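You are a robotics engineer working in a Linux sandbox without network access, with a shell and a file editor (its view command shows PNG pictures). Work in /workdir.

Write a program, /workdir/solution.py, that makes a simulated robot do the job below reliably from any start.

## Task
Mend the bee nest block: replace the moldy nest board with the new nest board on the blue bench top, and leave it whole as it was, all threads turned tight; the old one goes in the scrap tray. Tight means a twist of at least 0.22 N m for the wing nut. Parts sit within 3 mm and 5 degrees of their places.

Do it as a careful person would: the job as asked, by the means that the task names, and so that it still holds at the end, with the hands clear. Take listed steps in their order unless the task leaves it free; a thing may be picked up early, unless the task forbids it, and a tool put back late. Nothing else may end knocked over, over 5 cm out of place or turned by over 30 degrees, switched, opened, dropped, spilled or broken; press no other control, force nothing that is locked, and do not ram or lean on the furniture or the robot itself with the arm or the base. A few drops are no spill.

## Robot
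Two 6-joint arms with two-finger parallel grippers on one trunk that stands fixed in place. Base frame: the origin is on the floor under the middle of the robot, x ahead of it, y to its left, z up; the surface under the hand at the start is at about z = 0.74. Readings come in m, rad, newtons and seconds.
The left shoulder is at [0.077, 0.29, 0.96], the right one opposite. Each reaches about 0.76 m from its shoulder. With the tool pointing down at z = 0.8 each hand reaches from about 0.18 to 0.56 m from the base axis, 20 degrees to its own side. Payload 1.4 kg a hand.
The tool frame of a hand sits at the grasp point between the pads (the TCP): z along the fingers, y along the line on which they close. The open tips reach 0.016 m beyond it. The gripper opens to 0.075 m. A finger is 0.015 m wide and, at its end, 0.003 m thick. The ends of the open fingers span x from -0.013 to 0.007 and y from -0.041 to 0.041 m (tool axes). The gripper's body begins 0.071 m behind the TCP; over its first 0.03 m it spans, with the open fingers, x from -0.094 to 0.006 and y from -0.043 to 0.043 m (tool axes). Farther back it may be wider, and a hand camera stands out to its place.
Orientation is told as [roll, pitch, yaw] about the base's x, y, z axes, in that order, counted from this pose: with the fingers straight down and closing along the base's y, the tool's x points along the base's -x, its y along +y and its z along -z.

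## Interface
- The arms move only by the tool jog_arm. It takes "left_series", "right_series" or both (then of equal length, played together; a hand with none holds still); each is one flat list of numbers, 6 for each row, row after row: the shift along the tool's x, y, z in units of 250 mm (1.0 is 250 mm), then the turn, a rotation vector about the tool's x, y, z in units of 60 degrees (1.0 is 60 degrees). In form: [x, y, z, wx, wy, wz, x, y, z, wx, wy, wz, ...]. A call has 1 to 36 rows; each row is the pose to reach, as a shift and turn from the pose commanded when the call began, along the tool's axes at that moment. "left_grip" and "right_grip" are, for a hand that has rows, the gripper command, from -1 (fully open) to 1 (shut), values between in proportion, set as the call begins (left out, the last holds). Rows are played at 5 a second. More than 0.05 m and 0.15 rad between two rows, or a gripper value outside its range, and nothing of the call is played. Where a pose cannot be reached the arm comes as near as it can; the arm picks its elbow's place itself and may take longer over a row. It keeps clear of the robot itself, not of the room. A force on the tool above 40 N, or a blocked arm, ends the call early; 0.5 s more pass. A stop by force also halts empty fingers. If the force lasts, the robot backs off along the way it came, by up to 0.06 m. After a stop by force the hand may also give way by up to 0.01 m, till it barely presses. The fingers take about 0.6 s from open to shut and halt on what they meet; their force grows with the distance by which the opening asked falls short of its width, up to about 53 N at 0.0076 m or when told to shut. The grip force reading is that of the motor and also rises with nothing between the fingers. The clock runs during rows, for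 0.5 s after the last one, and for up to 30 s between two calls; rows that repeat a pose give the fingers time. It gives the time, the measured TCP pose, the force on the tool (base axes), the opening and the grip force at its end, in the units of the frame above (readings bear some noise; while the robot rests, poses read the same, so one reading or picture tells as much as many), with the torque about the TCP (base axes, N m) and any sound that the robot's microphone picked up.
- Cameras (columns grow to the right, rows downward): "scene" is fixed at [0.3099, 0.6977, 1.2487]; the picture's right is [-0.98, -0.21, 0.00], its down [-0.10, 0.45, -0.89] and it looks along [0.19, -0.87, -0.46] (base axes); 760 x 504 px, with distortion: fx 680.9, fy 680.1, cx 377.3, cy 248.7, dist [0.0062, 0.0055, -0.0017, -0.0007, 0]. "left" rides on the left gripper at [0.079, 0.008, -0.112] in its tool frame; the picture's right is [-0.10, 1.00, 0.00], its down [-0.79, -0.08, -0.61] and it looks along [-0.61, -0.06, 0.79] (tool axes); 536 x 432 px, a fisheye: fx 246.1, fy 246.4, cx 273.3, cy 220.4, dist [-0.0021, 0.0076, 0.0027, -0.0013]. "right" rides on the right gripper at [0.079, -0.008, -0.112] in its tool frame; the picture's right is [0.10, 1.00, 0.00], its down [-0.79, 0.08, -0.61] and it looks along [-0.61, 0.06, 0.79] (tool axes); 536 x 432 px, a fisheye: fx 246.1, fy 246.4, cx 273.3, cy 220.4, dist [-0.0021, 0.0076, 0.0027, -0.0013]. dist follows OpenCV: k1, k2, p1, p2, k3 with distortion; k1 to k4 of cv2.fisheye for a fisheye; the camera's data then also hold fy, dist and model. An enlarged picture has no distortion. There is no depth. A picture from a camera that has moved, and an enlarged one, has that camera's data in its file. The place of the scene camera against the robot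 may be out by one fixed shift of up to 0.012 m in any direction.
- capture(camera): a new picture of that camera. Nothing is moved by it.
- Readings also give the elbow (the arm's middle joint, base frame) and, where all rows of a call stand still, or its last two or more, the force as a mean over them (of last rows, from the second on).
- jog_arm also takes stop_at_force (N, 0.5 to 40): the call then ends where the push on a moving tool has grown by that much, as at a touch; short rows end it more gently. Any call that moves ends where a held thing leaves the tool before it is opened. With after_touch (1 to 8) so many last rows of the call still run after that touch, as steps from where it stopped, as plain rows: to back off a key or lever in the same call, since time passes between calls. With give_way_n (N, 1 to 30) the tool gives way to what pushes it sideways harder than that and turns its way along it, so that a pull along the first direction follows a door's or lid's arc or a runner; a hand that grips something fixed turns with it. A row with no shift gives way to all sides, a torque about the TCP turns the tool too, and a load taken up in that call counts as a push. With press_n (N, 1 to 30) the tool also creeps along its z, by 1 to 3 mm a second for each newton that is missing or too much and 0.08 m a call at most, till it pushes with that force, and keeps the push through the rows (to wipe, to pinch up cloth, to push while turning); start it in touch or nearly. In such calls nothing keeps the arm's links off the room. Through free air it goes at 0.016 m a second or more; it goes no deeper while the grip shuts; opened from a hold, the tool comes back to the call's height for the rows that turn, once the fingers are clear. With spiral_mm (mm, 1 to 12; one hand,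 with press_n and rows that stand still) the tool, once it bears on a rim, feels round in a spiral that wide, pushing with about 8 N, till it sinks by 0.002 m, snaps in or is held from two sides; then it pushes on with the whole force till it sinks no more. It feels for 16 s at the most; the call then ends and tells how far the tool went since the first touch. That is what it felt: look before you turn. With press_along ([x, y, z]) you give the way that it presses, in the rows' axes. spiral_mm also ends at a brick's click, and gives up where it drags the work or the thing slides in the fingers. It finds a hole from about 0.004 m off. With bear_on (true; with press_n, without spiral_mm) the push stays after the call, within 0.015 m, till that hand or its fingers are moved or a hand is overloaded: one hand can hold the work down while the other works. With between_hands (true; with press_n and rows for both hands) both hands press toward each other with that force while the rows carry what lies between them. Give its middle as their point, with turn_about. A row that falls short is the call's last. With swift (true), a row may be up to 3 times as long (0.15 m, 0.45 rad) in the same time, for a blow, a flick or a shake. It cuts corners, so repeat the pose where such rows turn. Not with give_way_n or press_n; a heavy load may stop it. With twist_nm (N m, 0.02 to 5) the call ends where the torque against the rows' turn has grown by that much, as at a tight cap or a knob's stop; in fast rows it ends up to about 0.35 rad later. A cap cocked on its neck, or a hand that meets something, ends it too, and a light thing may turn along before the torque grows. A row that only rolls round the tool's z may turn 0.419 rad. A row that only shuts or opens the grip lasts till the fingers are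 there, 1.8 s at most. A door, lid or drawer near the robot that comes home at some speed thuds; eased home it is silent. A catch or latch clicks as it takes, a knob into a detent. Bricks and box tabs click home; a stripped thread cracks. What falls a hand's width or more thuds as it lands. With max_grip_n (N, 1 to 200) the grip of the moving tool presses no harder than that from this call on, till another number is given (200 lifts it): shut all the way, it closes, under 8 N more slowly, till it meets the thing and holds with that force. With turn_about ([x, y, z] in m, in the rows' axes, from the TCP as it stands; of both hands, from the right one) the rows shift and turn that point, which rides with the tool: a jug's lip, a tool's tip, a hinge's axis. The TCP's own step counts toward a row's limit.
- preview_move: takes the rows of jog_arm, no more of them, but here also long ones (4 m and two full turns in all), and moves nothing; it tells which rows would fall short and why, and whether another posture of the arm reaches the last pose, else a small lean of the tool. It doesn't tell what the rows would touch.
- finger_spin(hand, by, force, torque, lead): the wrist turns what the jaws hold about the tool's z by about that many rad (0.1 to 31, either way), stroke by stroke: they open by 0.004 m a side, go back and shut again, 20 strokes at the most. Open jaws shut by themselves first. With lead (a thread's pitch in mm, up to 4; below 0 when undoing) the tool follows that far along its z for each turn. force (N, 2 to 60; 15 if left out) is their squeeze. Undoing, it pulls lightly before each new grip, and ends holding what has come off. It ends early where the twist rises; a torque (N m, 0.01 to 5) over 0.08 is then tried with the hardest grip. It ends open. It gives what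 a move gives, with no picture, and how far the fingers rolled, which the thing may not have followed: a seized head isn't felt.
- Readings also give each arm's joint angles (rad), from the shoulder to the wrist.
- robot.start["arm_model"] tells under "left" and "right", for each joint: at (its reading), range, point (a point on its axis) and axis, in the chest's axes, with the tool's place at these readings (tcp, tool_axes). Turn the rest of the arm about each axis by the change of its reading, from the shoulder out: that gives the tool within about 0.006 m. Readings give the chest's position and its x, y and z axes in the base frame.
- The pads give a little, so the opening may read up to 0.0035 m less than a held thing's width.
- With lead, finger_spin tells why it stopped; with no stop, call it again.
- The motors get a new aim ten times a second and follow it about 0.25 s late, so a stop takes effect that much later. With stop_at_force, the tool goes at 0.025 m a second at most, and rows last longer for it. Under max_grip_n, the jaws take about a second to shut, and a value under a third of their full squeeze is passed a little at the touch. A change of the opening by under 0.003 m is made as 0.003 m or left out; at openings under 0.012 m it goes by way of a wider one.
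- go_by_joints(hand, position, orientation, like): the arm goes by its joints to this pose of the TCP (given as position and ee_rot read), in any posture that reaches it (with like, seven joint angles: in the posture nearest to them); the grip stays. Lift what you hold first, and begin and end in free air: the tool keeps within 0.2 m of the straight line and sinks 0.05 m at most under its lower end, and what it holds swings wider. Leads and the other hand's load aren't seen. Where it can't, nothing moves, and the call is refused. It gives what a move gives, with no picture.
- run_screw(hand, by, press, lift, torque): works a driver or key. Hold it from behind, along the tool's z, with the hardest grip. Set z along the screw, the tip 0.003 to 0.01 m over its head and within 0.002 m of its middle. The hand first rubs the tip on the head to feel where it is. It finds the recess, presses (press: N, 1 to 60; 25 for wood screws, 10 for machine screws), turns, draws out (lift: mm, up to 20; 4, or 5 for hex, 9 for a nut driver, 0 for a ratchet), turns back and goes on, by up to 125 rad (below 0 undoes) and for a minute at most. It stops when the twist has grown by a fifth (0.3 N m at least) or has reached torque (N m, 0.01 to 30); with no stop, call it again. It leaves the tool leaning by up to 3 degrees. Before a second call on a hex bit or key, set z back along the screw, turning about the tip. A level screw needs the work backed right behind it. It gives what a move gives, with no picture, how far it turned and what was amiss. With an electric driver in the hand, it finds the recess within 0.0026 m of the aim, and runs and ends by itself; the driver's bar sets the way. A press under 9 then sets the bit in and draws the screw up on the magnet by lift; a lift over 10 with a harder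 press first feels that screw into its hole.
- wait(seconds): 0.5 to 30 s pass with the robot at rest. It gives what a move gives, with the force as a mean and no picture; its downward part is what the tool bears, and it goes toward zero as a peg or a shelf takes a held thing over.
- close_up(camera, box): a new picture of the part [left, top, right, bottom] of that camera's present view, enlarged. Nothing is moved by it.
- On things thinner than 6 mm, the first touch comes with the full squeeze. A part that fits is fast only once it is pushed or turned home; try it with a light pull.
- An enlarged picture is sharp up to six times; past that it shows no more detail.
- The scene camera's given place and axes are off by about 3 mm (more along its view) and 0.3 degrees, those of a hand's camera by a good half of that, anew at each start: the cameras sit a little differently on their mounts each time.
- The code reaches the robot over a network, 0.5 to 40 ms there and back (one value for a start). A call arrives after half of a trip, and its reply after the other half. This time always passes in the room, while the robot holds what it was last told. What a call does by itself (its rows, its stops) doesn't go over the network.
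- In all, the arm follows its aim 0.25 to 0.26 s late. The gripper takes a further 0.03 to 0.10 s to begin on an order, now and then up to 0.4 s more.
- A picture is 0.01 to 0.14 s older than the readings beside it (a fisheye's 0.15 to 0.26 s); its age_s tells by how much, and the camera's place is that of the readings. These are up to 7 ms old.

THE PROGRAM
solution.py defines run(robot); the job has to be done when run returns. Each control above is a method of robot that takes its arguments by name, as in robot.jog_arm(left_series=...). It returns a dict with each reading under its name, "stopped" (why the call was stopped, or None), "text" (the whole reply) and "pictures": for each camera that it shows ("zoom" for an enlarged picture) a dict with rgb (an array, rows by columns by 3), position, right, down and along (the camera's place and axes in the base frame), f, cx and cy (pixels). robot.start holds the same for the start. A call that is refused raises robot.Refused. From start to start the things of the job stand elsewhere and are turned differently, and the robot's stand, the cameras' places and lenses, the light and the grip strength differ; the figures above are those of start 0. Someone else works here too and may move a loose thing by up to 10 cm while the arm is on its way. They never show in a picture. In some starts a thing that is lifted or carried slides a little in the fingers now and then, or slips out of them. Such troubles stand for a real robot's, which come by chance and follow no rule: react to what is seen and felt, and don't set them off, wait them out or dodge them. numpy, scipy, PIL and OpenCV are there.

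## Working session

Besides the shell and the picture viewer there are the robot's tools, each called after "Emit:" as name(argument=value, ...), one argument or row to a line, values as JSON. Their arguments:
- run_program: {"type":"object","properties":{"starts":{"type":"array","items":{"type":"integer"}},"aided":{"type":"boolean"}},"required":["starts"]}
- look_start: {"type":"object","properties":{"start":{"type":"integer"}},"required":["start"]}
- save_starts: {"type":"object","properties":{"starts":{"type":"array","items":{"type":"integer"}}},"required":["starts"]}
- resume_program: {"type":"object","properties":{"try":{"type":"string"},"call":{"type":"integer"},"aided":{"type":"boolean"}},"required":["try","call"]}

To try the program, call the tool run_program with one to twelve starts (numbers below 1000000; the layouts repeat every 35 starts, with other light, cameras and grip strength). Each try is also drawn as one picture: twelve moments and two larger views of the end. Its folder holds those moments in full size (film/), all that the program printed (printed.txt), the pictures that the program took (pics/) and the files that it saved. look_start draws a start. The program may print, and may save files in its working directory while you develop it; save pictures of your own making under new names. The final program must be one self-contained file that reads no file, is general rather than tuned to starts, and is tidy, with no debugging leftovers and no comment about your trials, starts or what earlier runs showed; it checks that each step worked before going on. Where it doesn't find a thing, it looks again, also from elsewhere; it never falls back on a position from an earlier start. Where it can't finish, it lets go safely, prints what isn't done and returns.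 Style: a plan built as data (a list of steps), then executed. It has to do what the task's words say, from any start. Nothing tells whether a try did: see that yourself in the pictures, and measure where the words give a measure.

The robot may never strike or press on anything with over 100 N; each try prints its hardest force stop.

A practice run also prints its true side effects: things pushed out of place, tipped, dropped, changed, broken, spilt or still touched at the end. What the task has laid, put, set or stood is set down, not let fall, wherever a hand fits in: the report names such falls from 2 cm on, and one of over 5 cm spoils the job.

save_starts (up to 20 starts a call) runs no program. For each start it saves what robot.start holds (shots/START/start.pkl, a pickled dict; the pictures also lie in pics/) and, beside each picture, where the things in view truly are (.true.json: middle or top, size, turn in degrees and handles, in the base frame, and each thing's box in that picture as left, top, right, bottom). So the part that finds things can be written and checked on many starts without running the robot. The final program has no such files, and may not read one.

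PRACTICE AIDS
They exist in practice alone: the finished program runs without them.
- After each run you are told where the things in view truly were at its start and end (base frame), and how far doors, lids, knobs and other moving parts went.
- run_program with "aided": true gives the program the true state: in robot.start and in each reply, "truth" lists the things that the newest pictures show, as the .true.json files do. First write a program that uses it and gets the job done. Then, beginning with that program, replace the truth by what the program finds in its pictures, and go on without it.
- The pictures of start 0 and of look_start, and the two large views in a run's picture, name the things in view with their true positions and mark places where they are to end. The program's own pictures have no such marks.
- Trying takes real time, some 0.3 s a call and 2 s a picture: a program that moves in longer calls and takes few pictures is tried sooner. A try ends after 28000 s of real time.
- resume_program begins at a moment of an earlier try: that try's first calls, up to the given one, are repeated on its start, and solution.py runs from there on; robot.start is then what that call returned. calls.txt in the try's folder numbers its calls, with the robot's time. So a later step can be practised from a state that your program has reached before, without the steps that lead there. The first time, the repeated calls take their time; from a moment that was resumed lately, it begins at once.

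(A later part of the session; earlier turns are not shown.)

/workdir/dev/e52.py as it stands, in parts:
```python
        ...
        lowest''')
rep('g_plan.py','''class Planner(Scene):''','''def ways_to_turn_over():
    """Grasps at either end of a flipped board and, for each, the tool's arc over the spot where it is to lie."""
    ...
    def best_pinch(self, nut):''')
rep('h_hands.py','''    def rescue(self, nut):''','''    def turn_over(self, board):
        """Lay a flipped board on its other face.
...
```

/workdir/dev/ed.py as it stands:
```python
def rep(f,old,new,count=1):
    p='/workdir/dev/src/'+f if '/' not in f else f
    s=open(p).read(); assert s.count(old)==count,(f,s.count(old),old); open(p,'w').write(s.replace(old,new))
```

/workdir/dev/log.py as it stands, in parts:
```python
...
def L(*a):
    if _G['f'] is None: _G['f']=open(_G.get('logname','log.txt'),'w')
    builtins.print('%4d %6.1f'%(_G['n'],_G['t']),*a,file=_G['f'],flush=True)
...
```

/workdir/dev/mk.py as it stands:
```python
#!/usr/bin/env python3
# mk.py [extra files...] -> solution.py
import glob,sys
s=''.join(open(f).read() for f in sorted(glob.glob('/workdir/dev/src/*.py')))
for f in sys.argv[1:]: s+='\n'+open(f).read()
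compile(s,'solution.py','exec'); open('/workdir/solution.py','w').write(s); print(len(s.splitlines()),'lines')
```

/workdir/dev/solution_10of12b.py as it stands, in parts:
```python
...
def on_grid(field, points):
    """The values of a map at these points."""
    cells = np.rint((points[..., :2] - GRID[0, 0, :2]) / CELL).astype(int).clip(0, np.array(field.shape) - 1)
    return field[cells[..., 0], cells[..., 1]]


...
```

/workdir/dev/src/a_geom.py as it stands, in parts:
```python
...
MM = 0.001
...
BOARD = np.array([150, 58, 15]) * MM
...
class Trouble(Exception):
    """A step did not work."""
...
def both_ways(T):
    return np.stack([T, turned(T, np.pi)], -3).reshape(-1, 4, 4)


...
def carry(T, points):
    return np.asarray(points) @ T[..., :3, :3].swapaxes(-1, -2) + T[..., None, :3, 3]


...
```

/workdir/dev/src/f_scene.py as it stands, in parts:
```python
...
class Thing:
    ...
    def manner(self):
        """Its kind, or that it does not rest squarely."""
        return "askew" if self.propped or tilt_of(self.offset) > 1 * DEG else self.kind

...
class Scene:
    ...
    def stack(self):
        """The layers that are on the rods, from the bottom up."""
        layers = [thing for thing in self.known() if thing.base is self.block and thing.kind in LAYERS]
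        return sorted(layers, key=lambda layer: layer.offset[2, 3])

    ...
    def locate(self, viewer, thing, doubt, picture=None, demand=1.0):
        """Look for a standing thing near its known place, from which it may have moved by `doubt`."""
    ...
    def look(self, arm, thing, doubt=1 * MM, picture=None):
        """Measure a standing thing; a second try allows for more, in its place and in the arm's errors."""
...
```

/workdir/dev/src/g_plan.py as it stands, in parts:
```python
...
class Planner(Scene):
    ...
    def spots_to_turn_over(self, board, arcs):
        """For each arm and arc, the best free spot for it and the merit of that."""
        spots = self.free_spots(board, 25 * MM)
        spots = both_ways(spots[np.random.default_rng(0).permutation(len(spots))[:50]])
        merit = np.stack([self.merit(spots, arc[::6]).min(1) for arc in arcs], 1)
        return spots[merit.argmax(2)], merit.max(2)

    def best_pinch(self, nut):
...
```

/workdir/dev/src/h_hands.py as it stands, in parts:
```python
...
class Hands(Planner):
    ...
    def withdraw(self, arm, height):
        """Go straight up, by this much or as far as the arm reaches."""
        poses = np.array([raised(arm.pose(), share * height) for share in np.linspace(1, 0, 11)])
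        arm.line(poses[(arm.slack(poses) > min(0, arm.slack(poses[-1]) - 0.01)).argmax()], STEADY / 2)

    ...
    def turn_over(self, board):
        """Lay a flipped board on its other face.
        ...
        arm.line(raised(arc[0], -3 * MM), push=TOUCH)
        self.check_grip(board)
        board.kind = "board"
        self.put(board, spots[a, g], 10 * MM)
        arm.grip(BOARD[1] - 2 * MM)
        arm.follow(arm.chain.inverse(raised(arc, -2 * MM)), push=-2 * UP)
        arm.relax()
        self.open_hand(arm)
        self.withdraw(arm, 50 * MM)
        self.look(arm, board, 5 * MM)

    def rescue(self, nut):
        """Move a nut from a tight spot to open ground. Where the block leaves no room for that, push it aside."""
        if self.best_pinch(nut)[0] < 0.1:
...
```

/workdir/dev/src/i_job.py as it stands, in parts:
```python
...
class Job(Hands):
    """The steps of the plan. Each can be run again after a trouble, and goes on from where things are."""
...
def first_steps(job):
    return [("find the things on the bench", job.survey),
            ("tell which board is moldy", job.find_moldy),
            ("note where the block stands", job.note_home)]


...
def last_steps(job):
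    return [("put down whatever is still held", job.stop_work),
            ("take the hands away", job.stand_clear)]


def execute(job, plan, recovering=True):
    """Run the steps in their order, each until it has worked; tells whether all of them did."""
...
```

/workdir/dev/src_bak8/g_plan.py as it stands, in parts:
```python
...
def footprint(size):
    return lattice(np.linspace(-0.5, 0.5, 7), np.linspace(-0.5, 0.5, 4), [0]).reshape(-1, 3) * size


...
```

```bash
cd /workdir/runs; for s in 261 264 3; do echo == $s; awk '$1>=32' 052_start$s/log.txt | tail -32 | cut -c1-200; done
```

```text
== 261
  32   34.0    fit the block s q 0.80 d [ -6.3 -20.4 -15.6   5.5   1.1 -10.4] sd [0.6 0.7 0.4 1.5 1.  1.8] 
  32   34.0    learn (492.3 139.3 740.0 | 60.4 t0.0) TRUE d[12.7 -4.3 -0.5] yaw -0 tilt 0 
  32   34.0 ## done: note where the block stands
  33   38.3   travel l (522.5 367.9 800.6 | -175.2 t149.9) err [-0.4  1.4  2.2 -1.7 -2.2  2.9]
  34   38.3    fit the new nest board l q 0.84 d [-0.7  1.4  2.2  1.1 -6.7 -1.6] sd [0.2 0.  0.1 2.7 0.9 0.5] 
  34   38.3    learn (588.7 372.0 740.0 | 4.5 t0.0) TRUE d[16.3 -5.  -0.5] yaw -1 tilt 0 
  35   40.2     line l go [ -0.7   0.  -18.5] err [-0.2 -0.   1.2 -0.7  1.4  1.9]
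  36   40.2    fit the new nest board l q 0.84 d [ 0.1 -0.1  0.3  0.1 -2.2  0.7] sd [0.2 0.  0.1 2.1 0.7 0.5] 
  36   40.2    learn (588.3 372.0 740.0 | 4.6 t0.0) TRUE d[16.7 -5.  -0.5] yaw -1 tilt 0 
  37   42.2     line l go [  0.2  -0.1 -23. ] err [-0.5  0.1  1.   0.2 -2.   0.6]
  38   42.2    fit the new nest board l q 0.80 d [ 0.1 -0.1  0.   0.8 -1.5 -0.6] sd [0.1 0.  0.1 1.8 0.6 0.4] 
  38   42.2    learn (588.0 371.9 740.0 | 4.6 t0.0) TRUE d[17.  -4.9 -0.5] yaw -1 tilt 0 
  39   43.6     grip 0 -> 57.2 F 55.5 moved [ 0.   0.   0.   0.  -0.1 -0. ]
  40   45.8     line l go [ 0.  0. 35.] err [-5.  -0.8 -6.8 -3.1 19.3 -0.1]
  41   53.2   travel l (407.7 257.1 892.7 | 58.8 t98.5) err [-1.4  1.2 -3.6 -6.   7.8  4. ]
  42   55.3     line l go [  1.4  -1.2 -24.4] err [ 0.5 -0.2  2.  -0.9  0.2 -2.7]
  43   56.6     grip 56 -> 57.7 F 14.5 moved [ 0.1 -0.2  0.1 -0.4 -0.6 -0.3]
  46   64.8     grip 75 -> 74.7 F 0.0 moved [-0.6  0.6  0.   2.1  2.8  0.4]
  47   67.1     line l go [ 0.  0. 50.] err [ 1.  -0.1  1.1 -2.4 -3.3  1.5]
  48   67.1    fit the new nest board l q 0.38 d [11.   0.9 -1.2  4.1  2.8 -0.4] sd [0.1 0.1 0.2 7.  6.  1.2] FAILED
  49   67.1    fit the new nest board l q 0.38 d [11.   0.9 -1.1  4.2  2.8 -0.3] sd [0.1 0.1 0.2 7.3 6.1 1.1] 
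  49   67.1    learn (405.8 249.1 740.0 | 59.9 t0.0) TRUE d[18.2 -5.1 -0.5] yaw 0 tilt 180 
  49   67.1 ## done: flip
  49   67.1 ## KIND board board
  49   67.1 ## done: back
  49   67.1 ## done: aside
  51   71.8     line l go [  0.    0.  112.2] err [ 1.1 -0.7  0.6 -0.7 -0.9  0. ]
  53   76.7 ## done: take the hands away
  53   76.7 ## end real 69 s
== 264
  32   38.9    fit the new nest board l q 0.90 d [ 0.1 -0.2 -0.1  2.1 -2.5 -0.6] sd [0.1 0.1 0.2 5.8 3.2 0.7] 
  32   38.9    learn (399.1 194.3 740.0 | 120.4 t0.0) TRUE d[-9.1 -5.3 -0.5] yaw -0 tilt 0 
  33   40.9     line l go [ -0.6   1.1 -21.9] err [-0.3 -0.4 -0.3  0.1 -0.4  2.8]
  34   40.9    fit the new nest board l q 0.91 d [ 0.3 -0.3 -0.3  2.6 -0.8  1.2] sd [0.1 0.1 0.1 4.7 2.6 0.7] 
  34   40.9    learn (399.1 194.8 740.0 | 120.4 t0.0) TRUE d[-9.1 -5.8 -0.5] yaw -0 tilt 0 
  35   42.3     grip 0 -> 57.4 F 51.0 moved [-0.6 -0.4 -0.5 -2.2  1.8 -1.4]
  36   44.4     line l go [ 0.  0. 35.] err [-0.8 -0.2 -0.8 -0.8  3.4 -0.1]
  37   52.0   travel l (563.7 202.8 892.6 | 98.4 t98.8) err [ 0.5  0.8 -3.8 14.7 -2.8  6.3]
  38   54.1     line l go [ -0.5  -0.8 -24.2] err [-0.7 -0.2  0.3  4.5 -7.4 -5.9]
  39   55.5     grip 56 -> 57.9 F 12.2 moved [ 1.   0.   0.5 -0.7 -8.  -0.5]
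  42   63.6     grip 75 -> 74.9 F 0.1 moved [-1.7 -0.   0.1 -0.3  6.8  0. ]
  43   66.0     line l go [ 0.  0. 50.] err [ 0.7 -0.  -2.5  0.4  7.7  0. ]
  44   66.0    fit the new nest board l q 0.37 d [14.7 -0.9  1.6  3.8 -6.9  6. ] sd [0.2 0.1 0.2 4.6 1.4 0.9] FAILED
  45   66.0    fit the new nest board l q 0.37 d [14.7 -0.9  1.6  3.5 -6.8  6. ] sd [0.2 0.1 0.2 4.6 1.4 0.9] 
  45   66.0    learn (560.5 207.3 740.0 | -79.5 t0.0) TRUE d[-8.5 -8.3  2.5] yaw -0 tilt 178 
  45   66.0 ## done: flip
  45   66.0 ## KIND board board
  45   66.0 ## done: back
  45   66.0 ## done: aside
  47   70.3     line l go [ 0.   0.  93.2] err [ 1.  -0.1  0.7 -0.4 -5.  -0. ]
  49   75.0 ## done: take the hands away
  49   75.0 ## end real 66 s
== 3
  32   40.7   travel l (379.4 293.3 799.8 | -143.7 t150.1) err [ 0.3  0.   1.4 -1.   0.6 -1.2]
  33   40.7    fit the new nest board l q 0.84 d [-0.7 -0.6 -0.3  4.2 -1.  -0.9] sd [0.2 0.  0.1 2.7 0.9 0.5] 
  33   40.7    learn (433.9 332.6 740.0 | 36.3 t0.0) TRUE d[ 2.1  2.4 -0.5] yaw 1 tilt 0 
  34   42.5     line l go [ -0.4  -1.  -19.7] err [-0.8 -0.1 -0.4  1.1  2.7 -0.1]
  35   42.5    fit the new nest board l q 0.84 d [ 0.1 -0.2  0.   1.6 -2.6  0.9] sd [0.1 0.  0.1 2.1 0.7 0.5] 
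  35   42.5    learn (433.6 332.5 740.0 | 36.4 t0.0) TRUE d[ 2.4  2.5 -0.5] yaw 1 tilt 0 
  36   44.5     line l go [  0.9  -0.1 -21.7] err [-0.5  0.7 -0.8  2.9  2.1  4.9]
  37   44.5    fit the new nest board l q 0.79 d [ 0.1  0.2 -0.3  1.6 -0.7  1.7] sd [0.1 0.  0.  1.6 0.6 0.5] 
  37   44.5    learn (433.5 332.6 740.0 | 36.5 t0.0) TRUE d[ 2.5  2.4 -0.5] yaw 1 tilt 0 
  38   46.0     grip 0 -> 57.4 F 56.8 moved [ 0.5 -0.1  0.1 -0.3 -2.2 -0. ]
  39   48.1     line l go [ 0.  0. 35.] err [-1.6  0.2 -1.4  1.   8.3 -0.1]
  40   55.8   travel l (303.1 263.5 894.2 | -86.6 t98.4) err [ -0.1   1.5  -2.1  10.3 -15.8   0.8]
  41   57.9     line l go [  0.1  -1.5 -25.9] err [ 3.   1.5  3.5 -4.5 10.3  9.4]
  42   59.3     grip 56 -> 57.8 F 14.2 moved [ 0.4  0.1 -0.2 -1.8  2.4  2.4]
  45   67.4     grip 75 -> 74.6 F 0.1 moved [  2.4   0.3   0.2  -0.4 -11.6   0.3]
  46   69.8     line l go [ 0.  0. 50.] err [ 1.7  1.  -0.5  2.8 -4.6  2.2]
  47   69.8    fit the new nest board l q 0.39 d [  1.2  -1.4  -1.2 -10.8   8.1   7.2] sd [0.1 0.1 0.2 7.  5.6 1.1] FAILED
  48   69.8    fit the new nest board l q 0.39 d [  1.3  -1.4  -1.2 -11.3   8.6   7.2] sd [0.1 0.1 0.2 7.3 5.8 1.1] 
  48   69.8    learn (300.7 278.5 740.0 | -79.6 t0.0) TRUE d[ 4.3  0.5 -0.5] yaw 1 tilt 180 
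  48   69.8 ## done: flip
  48   69.8 ## KIND board board
  48   69.8 ## done: back
  48   69.8 ## done: aside
  50   74.5     line l go [  0.    0.  112.8] err [-0.3 -0.7 -1.4  0.8 -1.9  1.3]
  52   78.1 ## done: take the hands away
  52   78.1 ## end real 67 s
```

View /workdir/runs/052_start3/film.png

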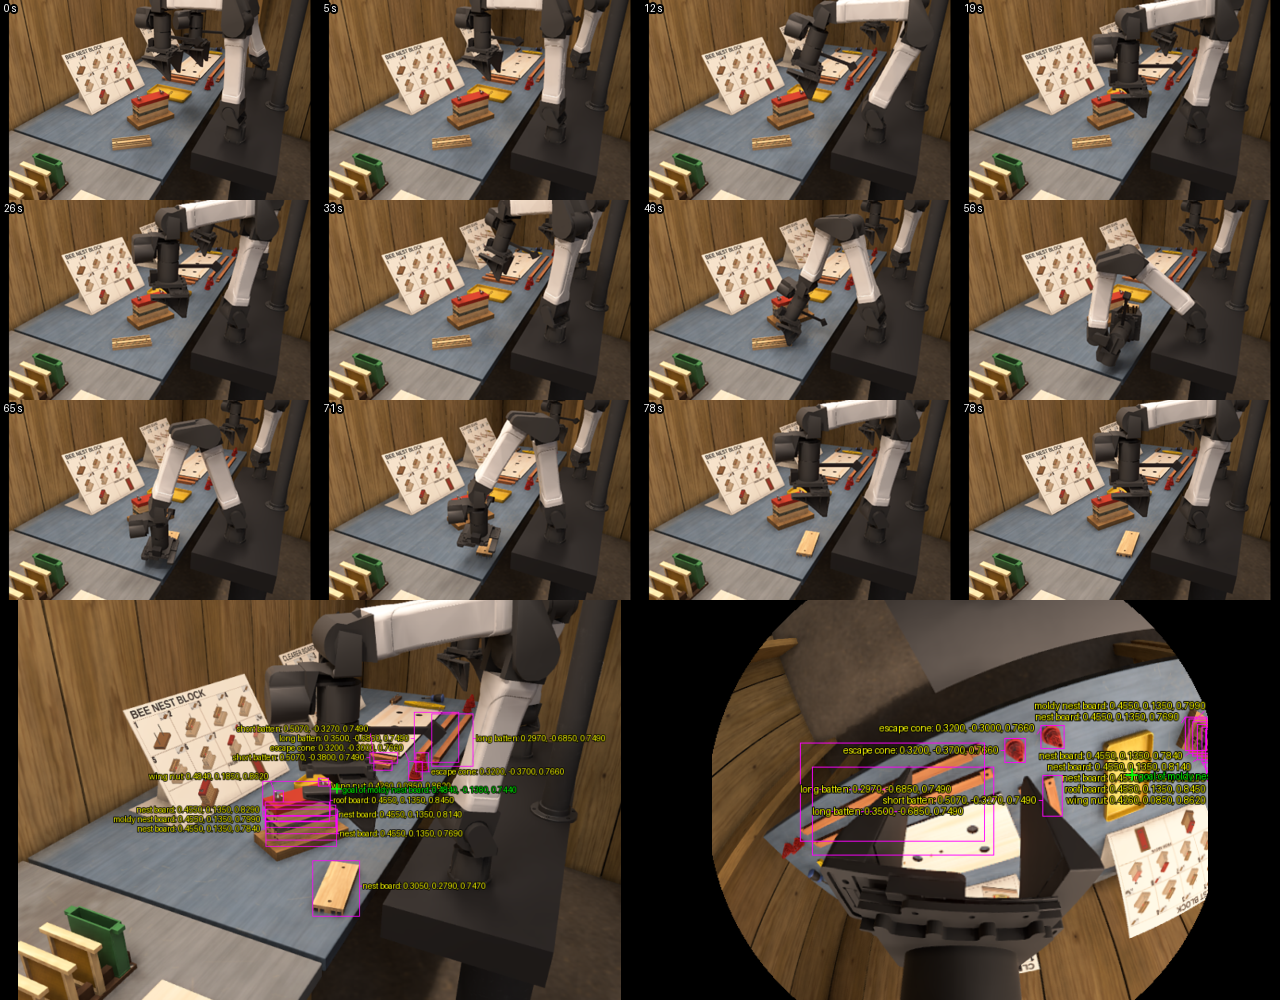

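View /workdir/runs/052_start264/film.png

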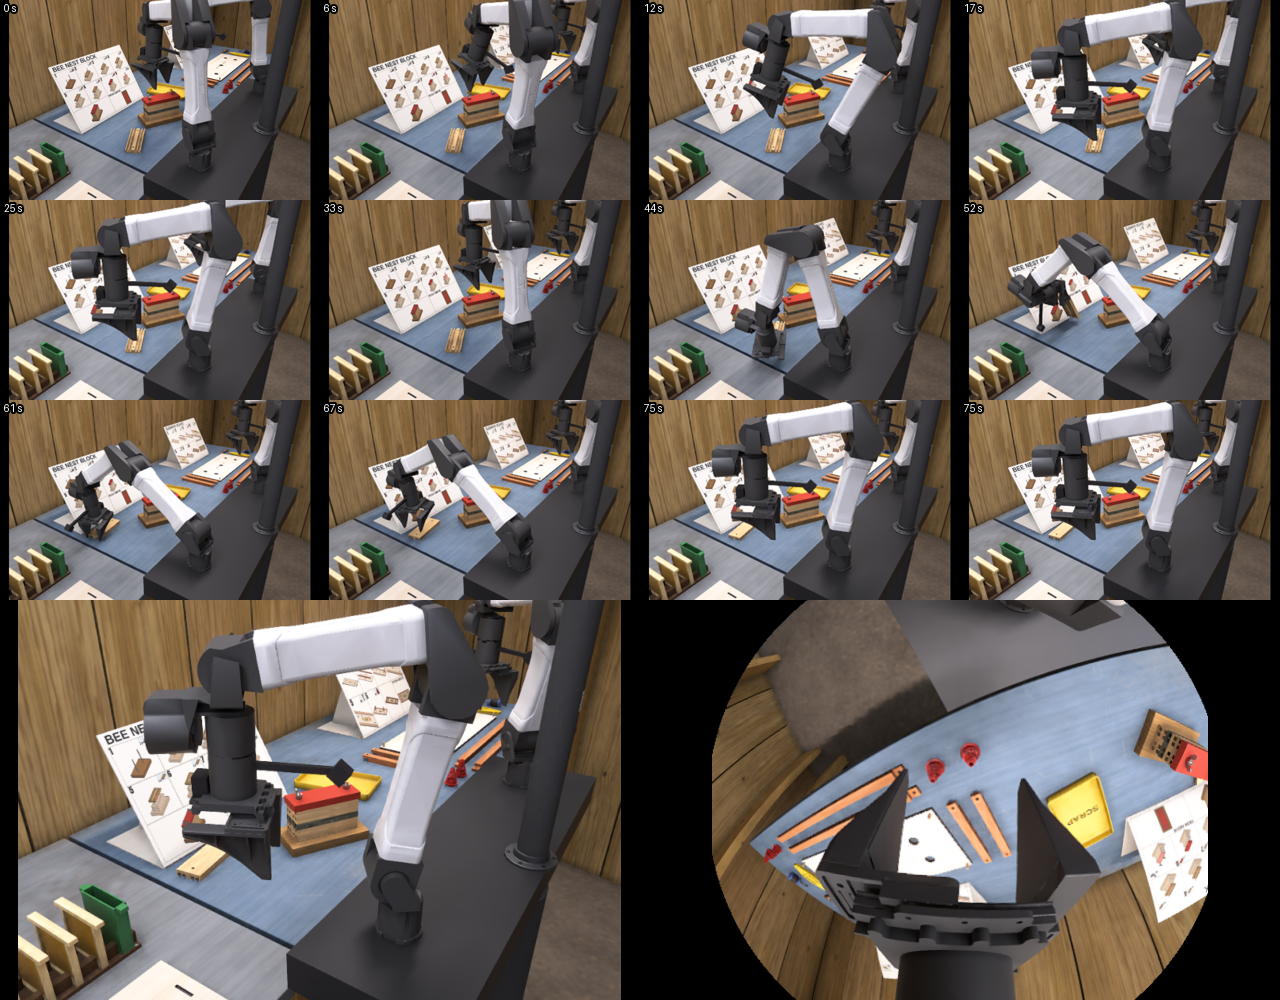

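```bash
cd /workdir/dev; cat > e53.py <<'EOF'
from ed import rep
rep('h_hands.py','''        self.withdraw(arm, 50 * MM)
        self.look(arm, board, 5 * MM)
''','''        self.withdraw(arm, 50 * MM)
        if not self.locate(arm, board, 5 * MM):
            board.missing = True
            raise Trouble(f"{board.name} does not show its grooves")
''')
EOF
python3 e53.py
cat > x15.py <<'EOF'
# ---- practice only: turn the new board upside down, then have the program notice it and turn it back
def _flip(job,done):
    if done: return
    try: job.turn_over(job.new)
    except Trouble as e:
        if 'grooves' in str(e): done.append(1)
        raise
def _back(job):
    L('## KIND',job.new.kind,job.new.manner())
    if job.new.kind=='flipped': job.turn_over(job.new)
def _run(robot):
    job=Job(robot)
    if not execute(job,first_steps(job)): return
    execute(job,[('flip',_flip,job,[]),('back',_back,job),('aside',job.lay_aside,job.new,None)])
    execute(job,last_steps(job)[1:],False)
ATTEMPTS=5
EOF
python3 mk.py log.py x15.py
```

```text
2424 lines
```

```bash
cd /workdir/dev; cat > e54.py <<'EOF'
from ed import rep
rep('g_plan.py','''        spots = both_ways(spots[np.random.default_rng(0).permutation(len(spots))[:50]])
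        merit = np.stack([self.merit(spots, arc[::6]).min(1) for arc in arcs], 1)
        return spots[merit.argmax(2)], merit.max(2)
''','''        spots = both_ways(spots[np.random.default_rng(0).permutation(len(spots))[:80]])
        room = on_grid(self.map.room, carry(spots, footprint(BOARD))).min(1) / (60 * MM)
        merit = np.minimum(np.stack([self.merit(spots, arc[::6]).min(1) for arc in arcs], 1), room)
        return spots[merit.argmax(2)], merit.max(2)
''')
EOF
python3 e54.py; python3 mk.py log.py x15.py
```

```text
2425 lines
```

Emit:
run_program(
  starts=[261,264,3,22],
  aided=true,
)

```text
start 261: the program ran to its end; ended at 143 s after 89 calls; force stops 0; side effects: none; picture: runs/053_start261/film.png
truly, at the start (base frame, m): nest board middle [0.505, 0.135, 0.769], turned -30.0 degrees; nest board middle [0.505, 0.135, 0.784], turned -30.0 degrees; nest board middle [0.605, 0.367, 0.747], turned -86.0 degrees; nest board middle [0.505, 0.135, 0.814], turned -30.0 degrees; nest board middle [0.505, 0.135, 0.829], turned -30.0 degrees; roof board middle [0.505, 0.135, 0.845], turned -30.0 degrees; wing nut middle [0.476, 0.085, 0.862], turned -30.0 degrees; wing nut middle [0.534, 0.185, 0.862], turned -30.0 degrees; moldy nest board middle [0.505, 0.135, 0.799], turned -30.0 degrees; scrap tray top [0.469, -0.144, 0.744], turned -68.0 degrees; nest block foot middle [0.505, 0.135, 0.804], turned -30.0 degrees; scrap tray middle [0.469, -0.144, 0.751], turned -68.0 degrees; escape cone middle [0.37, -0.3, 0.766], turned -90.0 degrees; escape cone middle [0.37, -0.37, 0.766], turned -90.0 degrees
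truly, at the end (base frame, m): nest board middle [0.505, 0.135, 0.769], turned -30.0 degrees; nest board middle [0.505, 0.135, 0.784], turned -30.0 degrees; nest board middle [0.399, 0.35, 0.747], turned 30.0 degrees; nest board middle [0.505, 0.135, 0.814], turned -30.0 degrees; nest board middle [0.505, 0.135, 0.829], turned -30.0 degrees; roof board middle [0.505, 0.135, 0.845], turned -30.0 degrees; wing nut middle [0.476, 0.085, 0.862], turned -30.0 degrees; wing nut middle [0.534, 0.185, 0.862], turned -30.0 degrees; moldy nest board middle [0.505, 0.135, 0.799], turned -30.0 degrees; scrap tray top [0.469, -0.144, 0.744], turned -68.0 degrees; escape cone middle [0.37, -0.37, 0.766], turned -90.0 degrees; escape cone middle [0.37, -0.3, 0.766], turned -90.0 degrees; long batten middle [0.347, -0.685, 0.749], turned -90.0 degrees; long batten middle [0.4, -0.685, 0.749], turned -90.0 degrees; short batten middle [0.557, -0.38, 0.749], turned 0.0 degrees; short batten middle [0.557, -0.327, 0.749], turned 0.0 degrees
85 135s not done: back; aside
89 143s end real 133 s

start 264: the program ran to its end; ended at 148 s after 84 calls; force stops 0; side effects: none; picture: runs/053_start264/film.png
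truly, at the start (base frame, m): nest board middle [0.405, -0.015, 0.769], turned -30.0 degrees; nest board middle [0.405, -0.015, 0.784], turned -30.0 degrees; nest board middle [0.39, 0.189, 0.747], turned 30.0 degrees; nest board middle [0.405, -0.015, 0.814], turned -30.0 degrees; nest board middle [0.405, -0.015, 0.829], turned -30.0 degrees; roof board middle [0.405, -0.015, 0.845], turned -30.0 degrees; wing nut middle [0.376, -0.065, 0.862], turned -30.0 degrees; wing nut middle [0.434, 0.035, 0.862], turned -30.0 degrees; moldy nest board middle [0.405, -0.015, 0.799], turned -30.0 degrees; scrap tray top [0.525, -0.27, 0.744], turned -79.0 degrees; nest block foot middle [0.405, -0.015, 0.804], turned -30.0 degrees; scrap tray middle [0.525, -0.27, 0.751], turned -79.0 degrees; escape cone middle [0.27, -0.45, 0.766], turned -90.0 degrees; leaflet middle [0.699, 0.069, 0.873], turned -90.0 degrees; short batten middle [0.457, -0.477, 0.749], turned 0.0 degrees; escape cone middle [0.27, -0.52, 0.766], turned -90.0 degrees
truly, at the end (base frame, m): nest board middle [0.405, -0.015, 0.769], turned -30.0 degrees; nest board middle [0.405, -0.015, 0.784], turned -30.0 degrees; nest board middle [0.292, 0.087, 0.747], turned -170.0 degrees; nest board middle [0.405, -0.015, 0.814], turned -30.0 degrees; nest board middle [0.405, -0.015, 0.829], turned -30.0 degrees; roof board middle [0.405, -0.015, 0.845], turned -30.0 degrees; wing nut middle [0.376, -0.065, 0.862], turned -30.0 degrees; wing nut middle [0.434, 0.035, 0.862], turned -30.0 degrees; moldy nest board middle [0.405, -0.015, 0.799], turned -30.0 degrees; scrap tray top [0.525, -0.27, 0.744], turned -79.0 degrees; escape cone middle [0.27, -0.45, 0.766], turned -90.0 degrees; escape cone middle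 [0.27, -0.52, 0.766], turned -90.0 degrees; mini hive roof middle [0.32, 0.6, 0.755], turned -90.0 degrees; short batten middle [0.457, -0.477, 0.749], turned 0.0 degrees; frame feeder middle [0.5, 0.482, 0.795], turned -90.0 degrees; mini frame middle [0.5, 0.527, 0.795], turned -90.0 degrees
80 139s not done: back; aside
84 148s end real 129 s

start 3: the program ran to its end; ended at 139 s after 84 calls; force stops 0; side effects: none; picture: runs/053_start3/film.png
truly, at the start (base frame, m): nest board middle [0.455, 0.135, 0.769], turned -30.0 degrees; nest board middle [0.455, 0.135, 0.784], turned -30.0 degrees; nest board middle [0.436, 0.335, 0.747], turned 127.0 degrees; nest board middle [0.455, 0.135, 0.814], turned -30.0 degrees; nest board middle [0.455, 0.135, 0.829], turned -30.0 degrees; roof board middle [0.455, 0.135, 0.845], turned -30.0 degrees; wing nut middle [0.426, 0.085, 0.862], turned -30.0 degrees; wing nut middle [0.484, 0.185, 0.862], turned -30.0 degrees; moldy nest board middle [0.455, 0.135, 0.799], turned -30.0 degrees; scrap tray top [0.484, -0.138, 0.744], turned -92.0 degrees; nest block foot middle [0.455, 0.135, 0.804], turned -30.0 degrees; scrap tray middle [0.484, -0.138, 0.751], turned -92.0 degrees; escape cone middle [0.32, -0.3, 0.766], turned -90.0 degrees; escape cone middle [0.32, -0.37, 0.766], turned -90.0 degrees
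truly, at the end (base frame, m): nest board middle [0.455, 0.135, 0.769], turned -30.0 degrees; nest board middle [0.455, 0.135, 0.784], turned -30.0 degrees; nest board middle [0.407, 0.309, 0.747], turned -30.0 degrees; nest board middle [0.455, 0.135, 0.814], turned -30.0 degrees; nest board middle [0.455, 0.135, 0.829], turned -30.0 degrees; roof board middle [0.455, 0.135, 0.845], turned -30.0 degrees; wing nut middle [0.426, 0.085, 0.862], turned -30.0 degrees; wing nut middle [0.484, 0.185, 0.862], turned -30.0 degrees; moldy nest board middle [0.455, 0.135, 0.799], turned -30.0 degrees; scrap tray top [0.484, -0.138, 0.744], turned -92.0 degrees; escape cone middle [0.32, -0.37, 0.766], turned -90.0 degrees; escape cone middle [0.32, -0.3, 0.766], turned -90.0 degrees; long batten middle [0.297, -0.685, 0.749], turned -90.0 degrees; short batten middle [0.507, -0.38, 0.749], turned 0.0 degrees; long batten middle [0.35, -0.685, 0.749], turned -90.0 degrees; short batten middle [0.507, -0.327, 0.749], turned 0.0 degrees
80 129s not done: back; aside
84 139s end real 120 s

start 22: the program ran to its end; ended at 175 s after 102 calls; force stops 0; side effects: none; picture: runs/053_start22/film.png
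truly, at the start (base frame, m): nest board middle [0.455, -0.065, 0.769], turned -30.0 degrees; nest board middle [0.455, -0.065, 0.784], turned -30.0 degrees; nest board middle [0.525, 0.107, 0.747], turned 106.0 degrees; nest board middle [0.455, -0.065, 0.814], turned -30.0 degrees; nest board middle [0.455, -0.065, 0.829], turned -30.0 degrees; roof board middle [0.455, -0.065, 0.845], turned -30.0 degrees; wing nut middle [0.426, -0.115, 0.862], turned -30.0 degrees; wing nut middle [0.484, -0.015, 0.862], turned -30.0 degrees; moldy nest board middle [0.455, -0.065, 0.799], turned -30.0 degrees; scrap tray top [0.419, -0.304, 0.744], turned -110.0 degrees; scrap tray middle [0.419, -0.304, 0.751], turned -110.0 degrees; nest block foot middle [0.455, -0.065, 0.804], turned -30.0 degrees; escape cone middle [0.32, -0.5, 0.766], turned -90.0 degrees
truly, at the end (base frame, m): nest board middle [0.455, -0.065, 0.769], turned -30.0 degrees; nest board middle [0.455, -0.065, 0.784], turned -30.0 degrees; nest board middle [0.357, 0.087, 0.747], turned -171.0 degrees; nest board middle [0.455, -0.065, 0.814], turned -30.0 degrees; nest board middle [0.455, -0.065, 0.829], turned -30.0 degrees; roof board middle [0.455, -0.065, 0.845], turned -30.0 degrees; wing nut middle [0.426, -0.115, 0.862], turned -30.0 degrees; wing nut middle [0.484, -0.015, 0.862], turned -30.0 degrees; moldy nest board middle [0.455, -0.065, 0.799], turned -30.0 degrees; scrap tray top [0.419, -0.304, 0.744], turned -110.0 degrees; escape cone middle [0.32, -0.5, 0.766], turned -90.0 degrees; escape cone middle [0.32, -0.57, 0.766], turned -90.0 degrees; scrap tray middle [0.419, -0.304, 0.751], turned -110.0 degrees; short batten middle [0.507, -0.527, 0.749], turned 0.0 degrees; short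 batten middle [0.507, -0.58, 0.749], turned 0.0 degrees
98 166s not done: back; aside
102 175s end real 158 s
```

```bash
cd /workdir/runs; for s in 261 264 3 22; do echo == $s; awk '$1>=33' 053_start$s/log.txt | grep "##\|STOP\|EXC\|SOUND\|spot?\|grip\|REFUSED\|tilt 1" | cut -c1-170; done
```

```text
== 261
  40   45.9     grip 0 -> 57.3 F 54.7 moved [ 0.   0.   0.   0.  -0.1  0. ]
  44   58.9     grip 56 -> 57.8 F 14.1 moved [ 0.7  0.5  0.4 -9.8  0.   9.4]
  47   67.1     grip 75 -> 74.7 F 0.0 moved [ 0.1  0.   0.1  0.1 -0.3 -0.1]
  49   69.4 ## trying to flip: the new nest board does not show its grooves
  56   74.9  spot? the block left False  
  60   74.9 ## trying to flip: 'flipped'
  60   74.9 EXC 2, 3]):
  63   81.5 ## done: flip
  63   81.5 ## KIND flipped flipped
  65   87.2 ## trying to back: 'flipped'
  65   87.2 EXC     ~~~~~~~~~~~^^^^^^^^^^^^^^^^^^^^^^^^^^^^
  68   92.9 ## KIND flipped flipped
  70   98.8 ## trying to back: 'flipped'
  70   98.8 EXC     ~~~~~~~~~~~^^^^^^^^^^^^^^^^^^^^^^^^^^^^
  73  104.5 ## KIND flipped flipped
  75  112.3 ## trying to back: 'flipped'
  75  112.3 EXC     ~~~~~~~~~~~^^^^^^^^^^^^^^^^^^^^^^^^^^^^
  78  117.7 ## KIND flipped flipped
  80  123.4 ## trying to back: 'flipped'
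  80  123.4 EXC     ~~~~~~~~~~~^^^^^^^^^^^^^^^^^^^^^^^^^^^^
  83  128.9 ## KIND flipped flipped
  85  134.9 ## trying to back: 'flipped'
  85  134.9 EXC     ~~~~~~~~~~~^^^^^^^^^^^^^^^^^^^^^^^^^^^^
  85  134.9 ## not done: back; aside
  89  143.3 ## done: take the hands away
  89  143.3 ## end real 133 s
== 264
  35   43.1     grip 0 -> 57.4 F 51.1 moved [ 0.4  0.1 -0.6  0.4 -2.3 -0. ]
  40   57.3     grip 56 -> 57.8 F 12.6 moved [-0.6 -0.4 -0.1 -3.6  1.  -4.4]
  43   65.5     grip 75 -> 74.9 F 0.1 moved [ 0.3  0.4  0.   0.1 -0.3  0.2]
  45   67.8 ## trying to flip: the new nest board does not show its grooves
  50   73.3  spot? the block left True (415.1 -12.8 740.0 | 60.3 t0.0) TRUE d[-10.1  -2.2  -0.5] yaw -0 tilt 0
  54   73.3 ## trying to flip: 'flipped'
  54   73.3 EXC 2, 3]):
  56   78.3 ## done: flip
  56   78.3 ## KIND flipped flipped
  58   84.1 ## trying to back: 'flipped'
  58   84.1 EXC     ~~~~~~~~~~~^^^^^^^^^^^^^^^^^^^^^^^^^^^^
  61   89.8 ## KIND flipped flipped
  63   93.4 ## trying to back: 'flipped'
  63   93.4 EXC     ~~~~~~~~~~~^^^^^^^^^^^^^^^^^^^^^^^^^^^^
  66   98.8 ## KIND flipped flipped
  69  112.1 ## trying to back: 'flipped'
  69  112.1 EXC     ~~~~~~~~~~~^^^^^^^^^^^^^^^^^^^^^^^^^^^^
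  72  117.8 ## KIND flipped flipped
  75  129.9 ## trying to back: 'flipped'
  75  129.9 EXC     ~~~~~~~~~~~^^^^^^^^^^^^^^^^^^^^^^^^^^^^
  78  135.4 ## KIND flipped flipped
  80  139.1 ## trying to back: 'flipped'
  80  139.1 EXC     ~~~~~~~~~~~^^^^^^^^^^^^^^^^^^^^^^^^^^^^
  80  139.1 ## not done: back; aside
  84  147.9 ## done: take the hands away
  84  147.9 ## end real 129 s
== 3
  38   46.7     grip 0 -> 57.4 F 56.1 moved [-0.8 -0.2 -0.3  1.4  3.3 -1.3]
  42   59.7     grip 56 -> 57.8 F 14.1 moved [  0.6  -0.4   0.7  -5.8 -13.4   0.1]
  45   67.9     grip 75 -> 74.6 F 0.0 moved [ 0.   0.1  0.   0.5 -0.2 -0. ]
  47   70.2 ## trying to flip: the new nest board does not show its grooves
  52   75.7  spot? the block left True (451.5 131.5 740.0 | 59.7 t0.0) TRUE d[ 3.5  3.5 -0.5] yaw 0 tilt 0
  56   75.7 ## trying to flip: 'flipped'
  56   75.7 EXC 2, 3]):
  58   80.1 ## done: flip
  58   80.1 ## KIND flipped flipped
  60   86.1 ## trying to back: 'flipped'
  60   86.1 EXC     ~~~~~~~~~~~^^^^^^^^^^^^^^^^^^^^^^^^^^^^
  63   90.2 ## KIND flipped flipped
  65   94.7 ## trying to back: 'flipped'
  65   94.7 EXC     ~~~~~~~~~~~^^^^^^^^^^^^^^^^^^^^^^^^^^^^
  68  100.4 ## KIND flipped flipped
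  70  106.3 ## trying to back: 'flipped'
  70  106.3 EXC     ~~~~~~~~~~~^^^^^^^^^^^^^^^^^^^^^^^^^^^^
  73  112.0 ## KIND flipped flipped
  75  117.8 ## trying to back: 'flipped'
  75  117.8 EXC     ~~~~~~~~~~~^^^^^^^^^^^^^^^^^^^^^^^^^^^^
  78  122.9 ## KIND flipped flipped
  80  129.1 ## trying to back: 'flipped'
  80  129.1 EXC     ~~~~~~~~~~~^^^^^^^^^^^^^^^^^^^^^^^^^^^^
  80  129.1 ## not done: back; aside
  84  138.8 ## done: take the hands away
  84  138.8 ## end real 120 s
== 22
  36   46.8     grip 0 -> 57.3 F 59.6 moved [-0.2  0.1 -0.5  0.1  0.4  0. ]
  38   48.9   held the new nest board moved [-0.1 -0.1  0.2 -2.4  0.2 -2. ] w 57.3 (525.7 110.8 770.5 | 16.4 t0.5) TRUE d[-2.7 -2.8  0. ] yaw -0 tilt 1
  40   51.8   held the new nest board moved [ 0.   0.  -0.   0.3 -0.2  0.1] w 57.3 (418.8 100.2 777.7 | 19.9 t0.4) TRUE d[-2.8 -1.1  0.8] yaw -1 tilt 1
  45   59.3     grip 75 -> 75.0 F 0.1 moved [-0.  -0.   0.  -0.   0.  -0.2]
  55   75.0     grip 0 -> 57.3 F 60.0 moved [ 0.  -0.  -0.  -0.1 -0.   0. ]
  59   88.2     grip 56 -> 57.8 F 13.9 moved [ 0.   0.   0.1  0.  -0.2  0.2]
  62   96.4     grip 75 -> 74.7 F 0.1 moved [ 0.1 -0.  -0.  -0.2 -0.5  0. ]
  64   98.8 ## trying to flip: the new nest board does not show its grooves
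  69  104.3  spot? the block left True (460.6 -64.8 740.0 | 60.7 t0.0) TRUE d[-5.6 -0.2 -0.5] yaw -1 tilt 0
  73  104.3 ## trying to flip: 'flipped'
  73  104.3 EXC 2, 3]):
  76  110.8 ## done: flip
  76  110.8 ## KIND flipped flipped
  78  114.4 ## trying to back: 'flipped'
  78  114.4 EXC     ~~~~~~~~~~~^^^^^^^^^^^^^^^^^^^^^^^^^^^^
  81  120.1 ## KIND flipped flipped
  83  125.9 ## trying to back: 'flipped'
  83  125.9 EXC     ~~~~~~~~~~~^^^^^^^^^^^^^^^^^^^^^^^^^^^^
  86  131.4 ## KIND flipped flipped
  88  141.3 ## trying to back: 'flipped'
  88  141.3 EXC     ~~~~~~~~~~~^^^^^^^^^^^^^^^^^^^^^^^^^^^^
  91  146.8 ## KIND flipped flipped
  93  152.9 ## trying to back: 'flipped'
  93  152.9 EXC     ~~~~~~~~~~~^^^^^^^^^^^^^^^^^^^^^^^^^^^^
  96  158.5 ## KIND flipped flipped
  98  165.8 ## trying to back: 'flipped'
  98  165.8 EXC     ~~~~~~~~~~~^^^^^^^^^^^^^^^^^^^^^^^^^^^^
  98  165.8 ## not done: back; aside
 102  174.9 ## done: take the hands away
 102  174.9 ## end real 158 s
```

```bash
cd /workdir/dev; grep -A12 "EXC" ../runs/053_start3/log.txt | head -50; grep -n "flipped\|BULK\|SIZES\|SHAPES" src/a_geom.py src/b_vision.py src/c_chain.py
```

```text
  56   75.7 EXC 2, 3]):
                                               ~~~~~~~~~~^^^^^^^^^^^^^^^^^^^^^^^^^^^^^^^^
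  File "solution.py", line 1188, in adopt
    if self.learn(arm, thing, fit):
       ~~~~~~~~~~^^^^^^^^^^^^^^^^^
  File "solution.py", line 2366, in g
    if after: after(s,r,x,*a,**k)
              ~~~~~^^^^^^^^^^^^^^
  File "solution.py", line 2377, in <lambda>
    _wrap(Scene,'learn',lambda s,r,x,arm,thing,fit:L('   learn',_fmt(thing.pose()),_true(thing),'' if r else 'REJECTED'))
                                                                                   ~~~~~^^^^^^^
  File "solution.py", line 2354, in _true
    key={'foot':'foot','board':'nest board','roof':'roof','nut':'wing nut','toppled':'wing nut','tray':'scrap tray'}[thing.kind]
--
  60   86.1 EXC     ~~~~~~~~~~~^^^^^^^^^^^^^^^^^^^^^^^^^^^^
  File "solution.py", line 1106, in locate
    return fit is not None and self.learn(viewer, thing, fit)
                               ~~~~~~~~~~^^^^^^^^^^^^^^^^^^^^
  File "solution.py", line 2366, in g
    if after: after(s,r,x,*a,**k)
              ~~~~~^^^^^^^^^^^^^^
  File "solution.py", line 2377, in <lambda>
    _wrap(Scene,'learn',lambda s,r,x,arm,thing,fit:L('   learn',_fmt(thing.pose()),_true(thing),'' if r else 'REJECTED'))
                                                                                   ~~~~~^^^^^^^
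  File "solution.py", line 2354, in _true
    key={'foot':'foot','board':'nest board','roof':'roof','nut':'wing nut','toppled':'wing nut','tray':'scrap tray'}[thing.kind]
        ~~~~~~~~~~~~~~~~~~~~~~~~~~~~~~~~~~~~~~~~~~~~~~~~~~~~~~~~~~~~~~~~~~~~~~~~~~~~~~~~~~~~~~~~~~~~~~~~~~~~~~~~~~~~^^^^^^^^^^^^
--
  65   94.7 EXC     ~~~~~~~~~~~^^^^^^^^^^^^^^^^^^^^^^^^^^^^
  File "solution.py", line 1106, in locate
    return fit is not None and self.learn(viewer, thing, fit)
                               ~~~~~~~~~~^^^^^^^^^^^^^^^^^^^^
  File "solution.py", line 2366, in g
    if after: after(s,r,x,*a,**k)
              ~~~~~^^^^^^^^^^^^^^
  File "solution.py", line 2377, in <lambda>
    _wrap(Scene,'learn',lambda s,r,x,arm,thing,fit:L('   learn',_fmt(thing.pose()),_true(thing),'' if r else 'REJECTED'))
                                                                                   ~~~~~^^^^^^^
  File "solution.py", line 2354, in _true
    key={'foot':'foot','board':'nest board','roof':'roof','nut':'wing nut','toppled':'wing nut','tray':'scrap tray'}[thing.kind]
        ~~~~~~~~~~~~~~~~~~~~~~~~~~~~~~~~~~~~~~~~~~~~~~~~~~~~~~~~~~~~~~~~~~~~~~~~~~~~~~~~~~~~~~~~~~~~~~~~~~~~~~~~~~~~^^^^^^^^^^^^
--
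  70  106.3 EXC     ~~~~~~~~~~~^^^^^^^^^^^^^^^^^^^^^^^^^^^^
  File "solution.py", line 1106, in locate
    return fit is not None and self.learn(viewer, thing, fit)
                               ~~~~~~~~~~^^^^^^^^^^^^^^^^^^^^
  File "solution.py", line 2366, in g
    if after: after(s,r,x,*a,**k)
              ~~~~~^^^^^^^^^^^^^^
  File "solution.py", line 2377, in <lambda>
src/a_geom.py:20:SIZES = {"foot": FOOT, "board": BOARD, "flipped": BOARD, "roof": ROOF, "tray": TRAY, "nut": NUT,
src/a_geom.py:244:SHAPES = {"foot": cuboid(FOOT) + RODS, "roof": cuboid(ROOF) + holes(ROOF[2]), "tray": tray_shape(),
src/a_geom.py:245:          "board": board_shape(), "flipped": cuboid(BOARD) + holes(BOARD[2]),
src/a_geom.py:247:BULK = {**SHAPES, "board": solid(box(BOARD))}
```

```bash
cd /workdir/dev; sed -i "s/'board':'nest board','roof'/'board':'nest board','flipped':'nest board','roof'/" log.py; python3 mk.py log.py x15.py
```

```text
2425 lines
```

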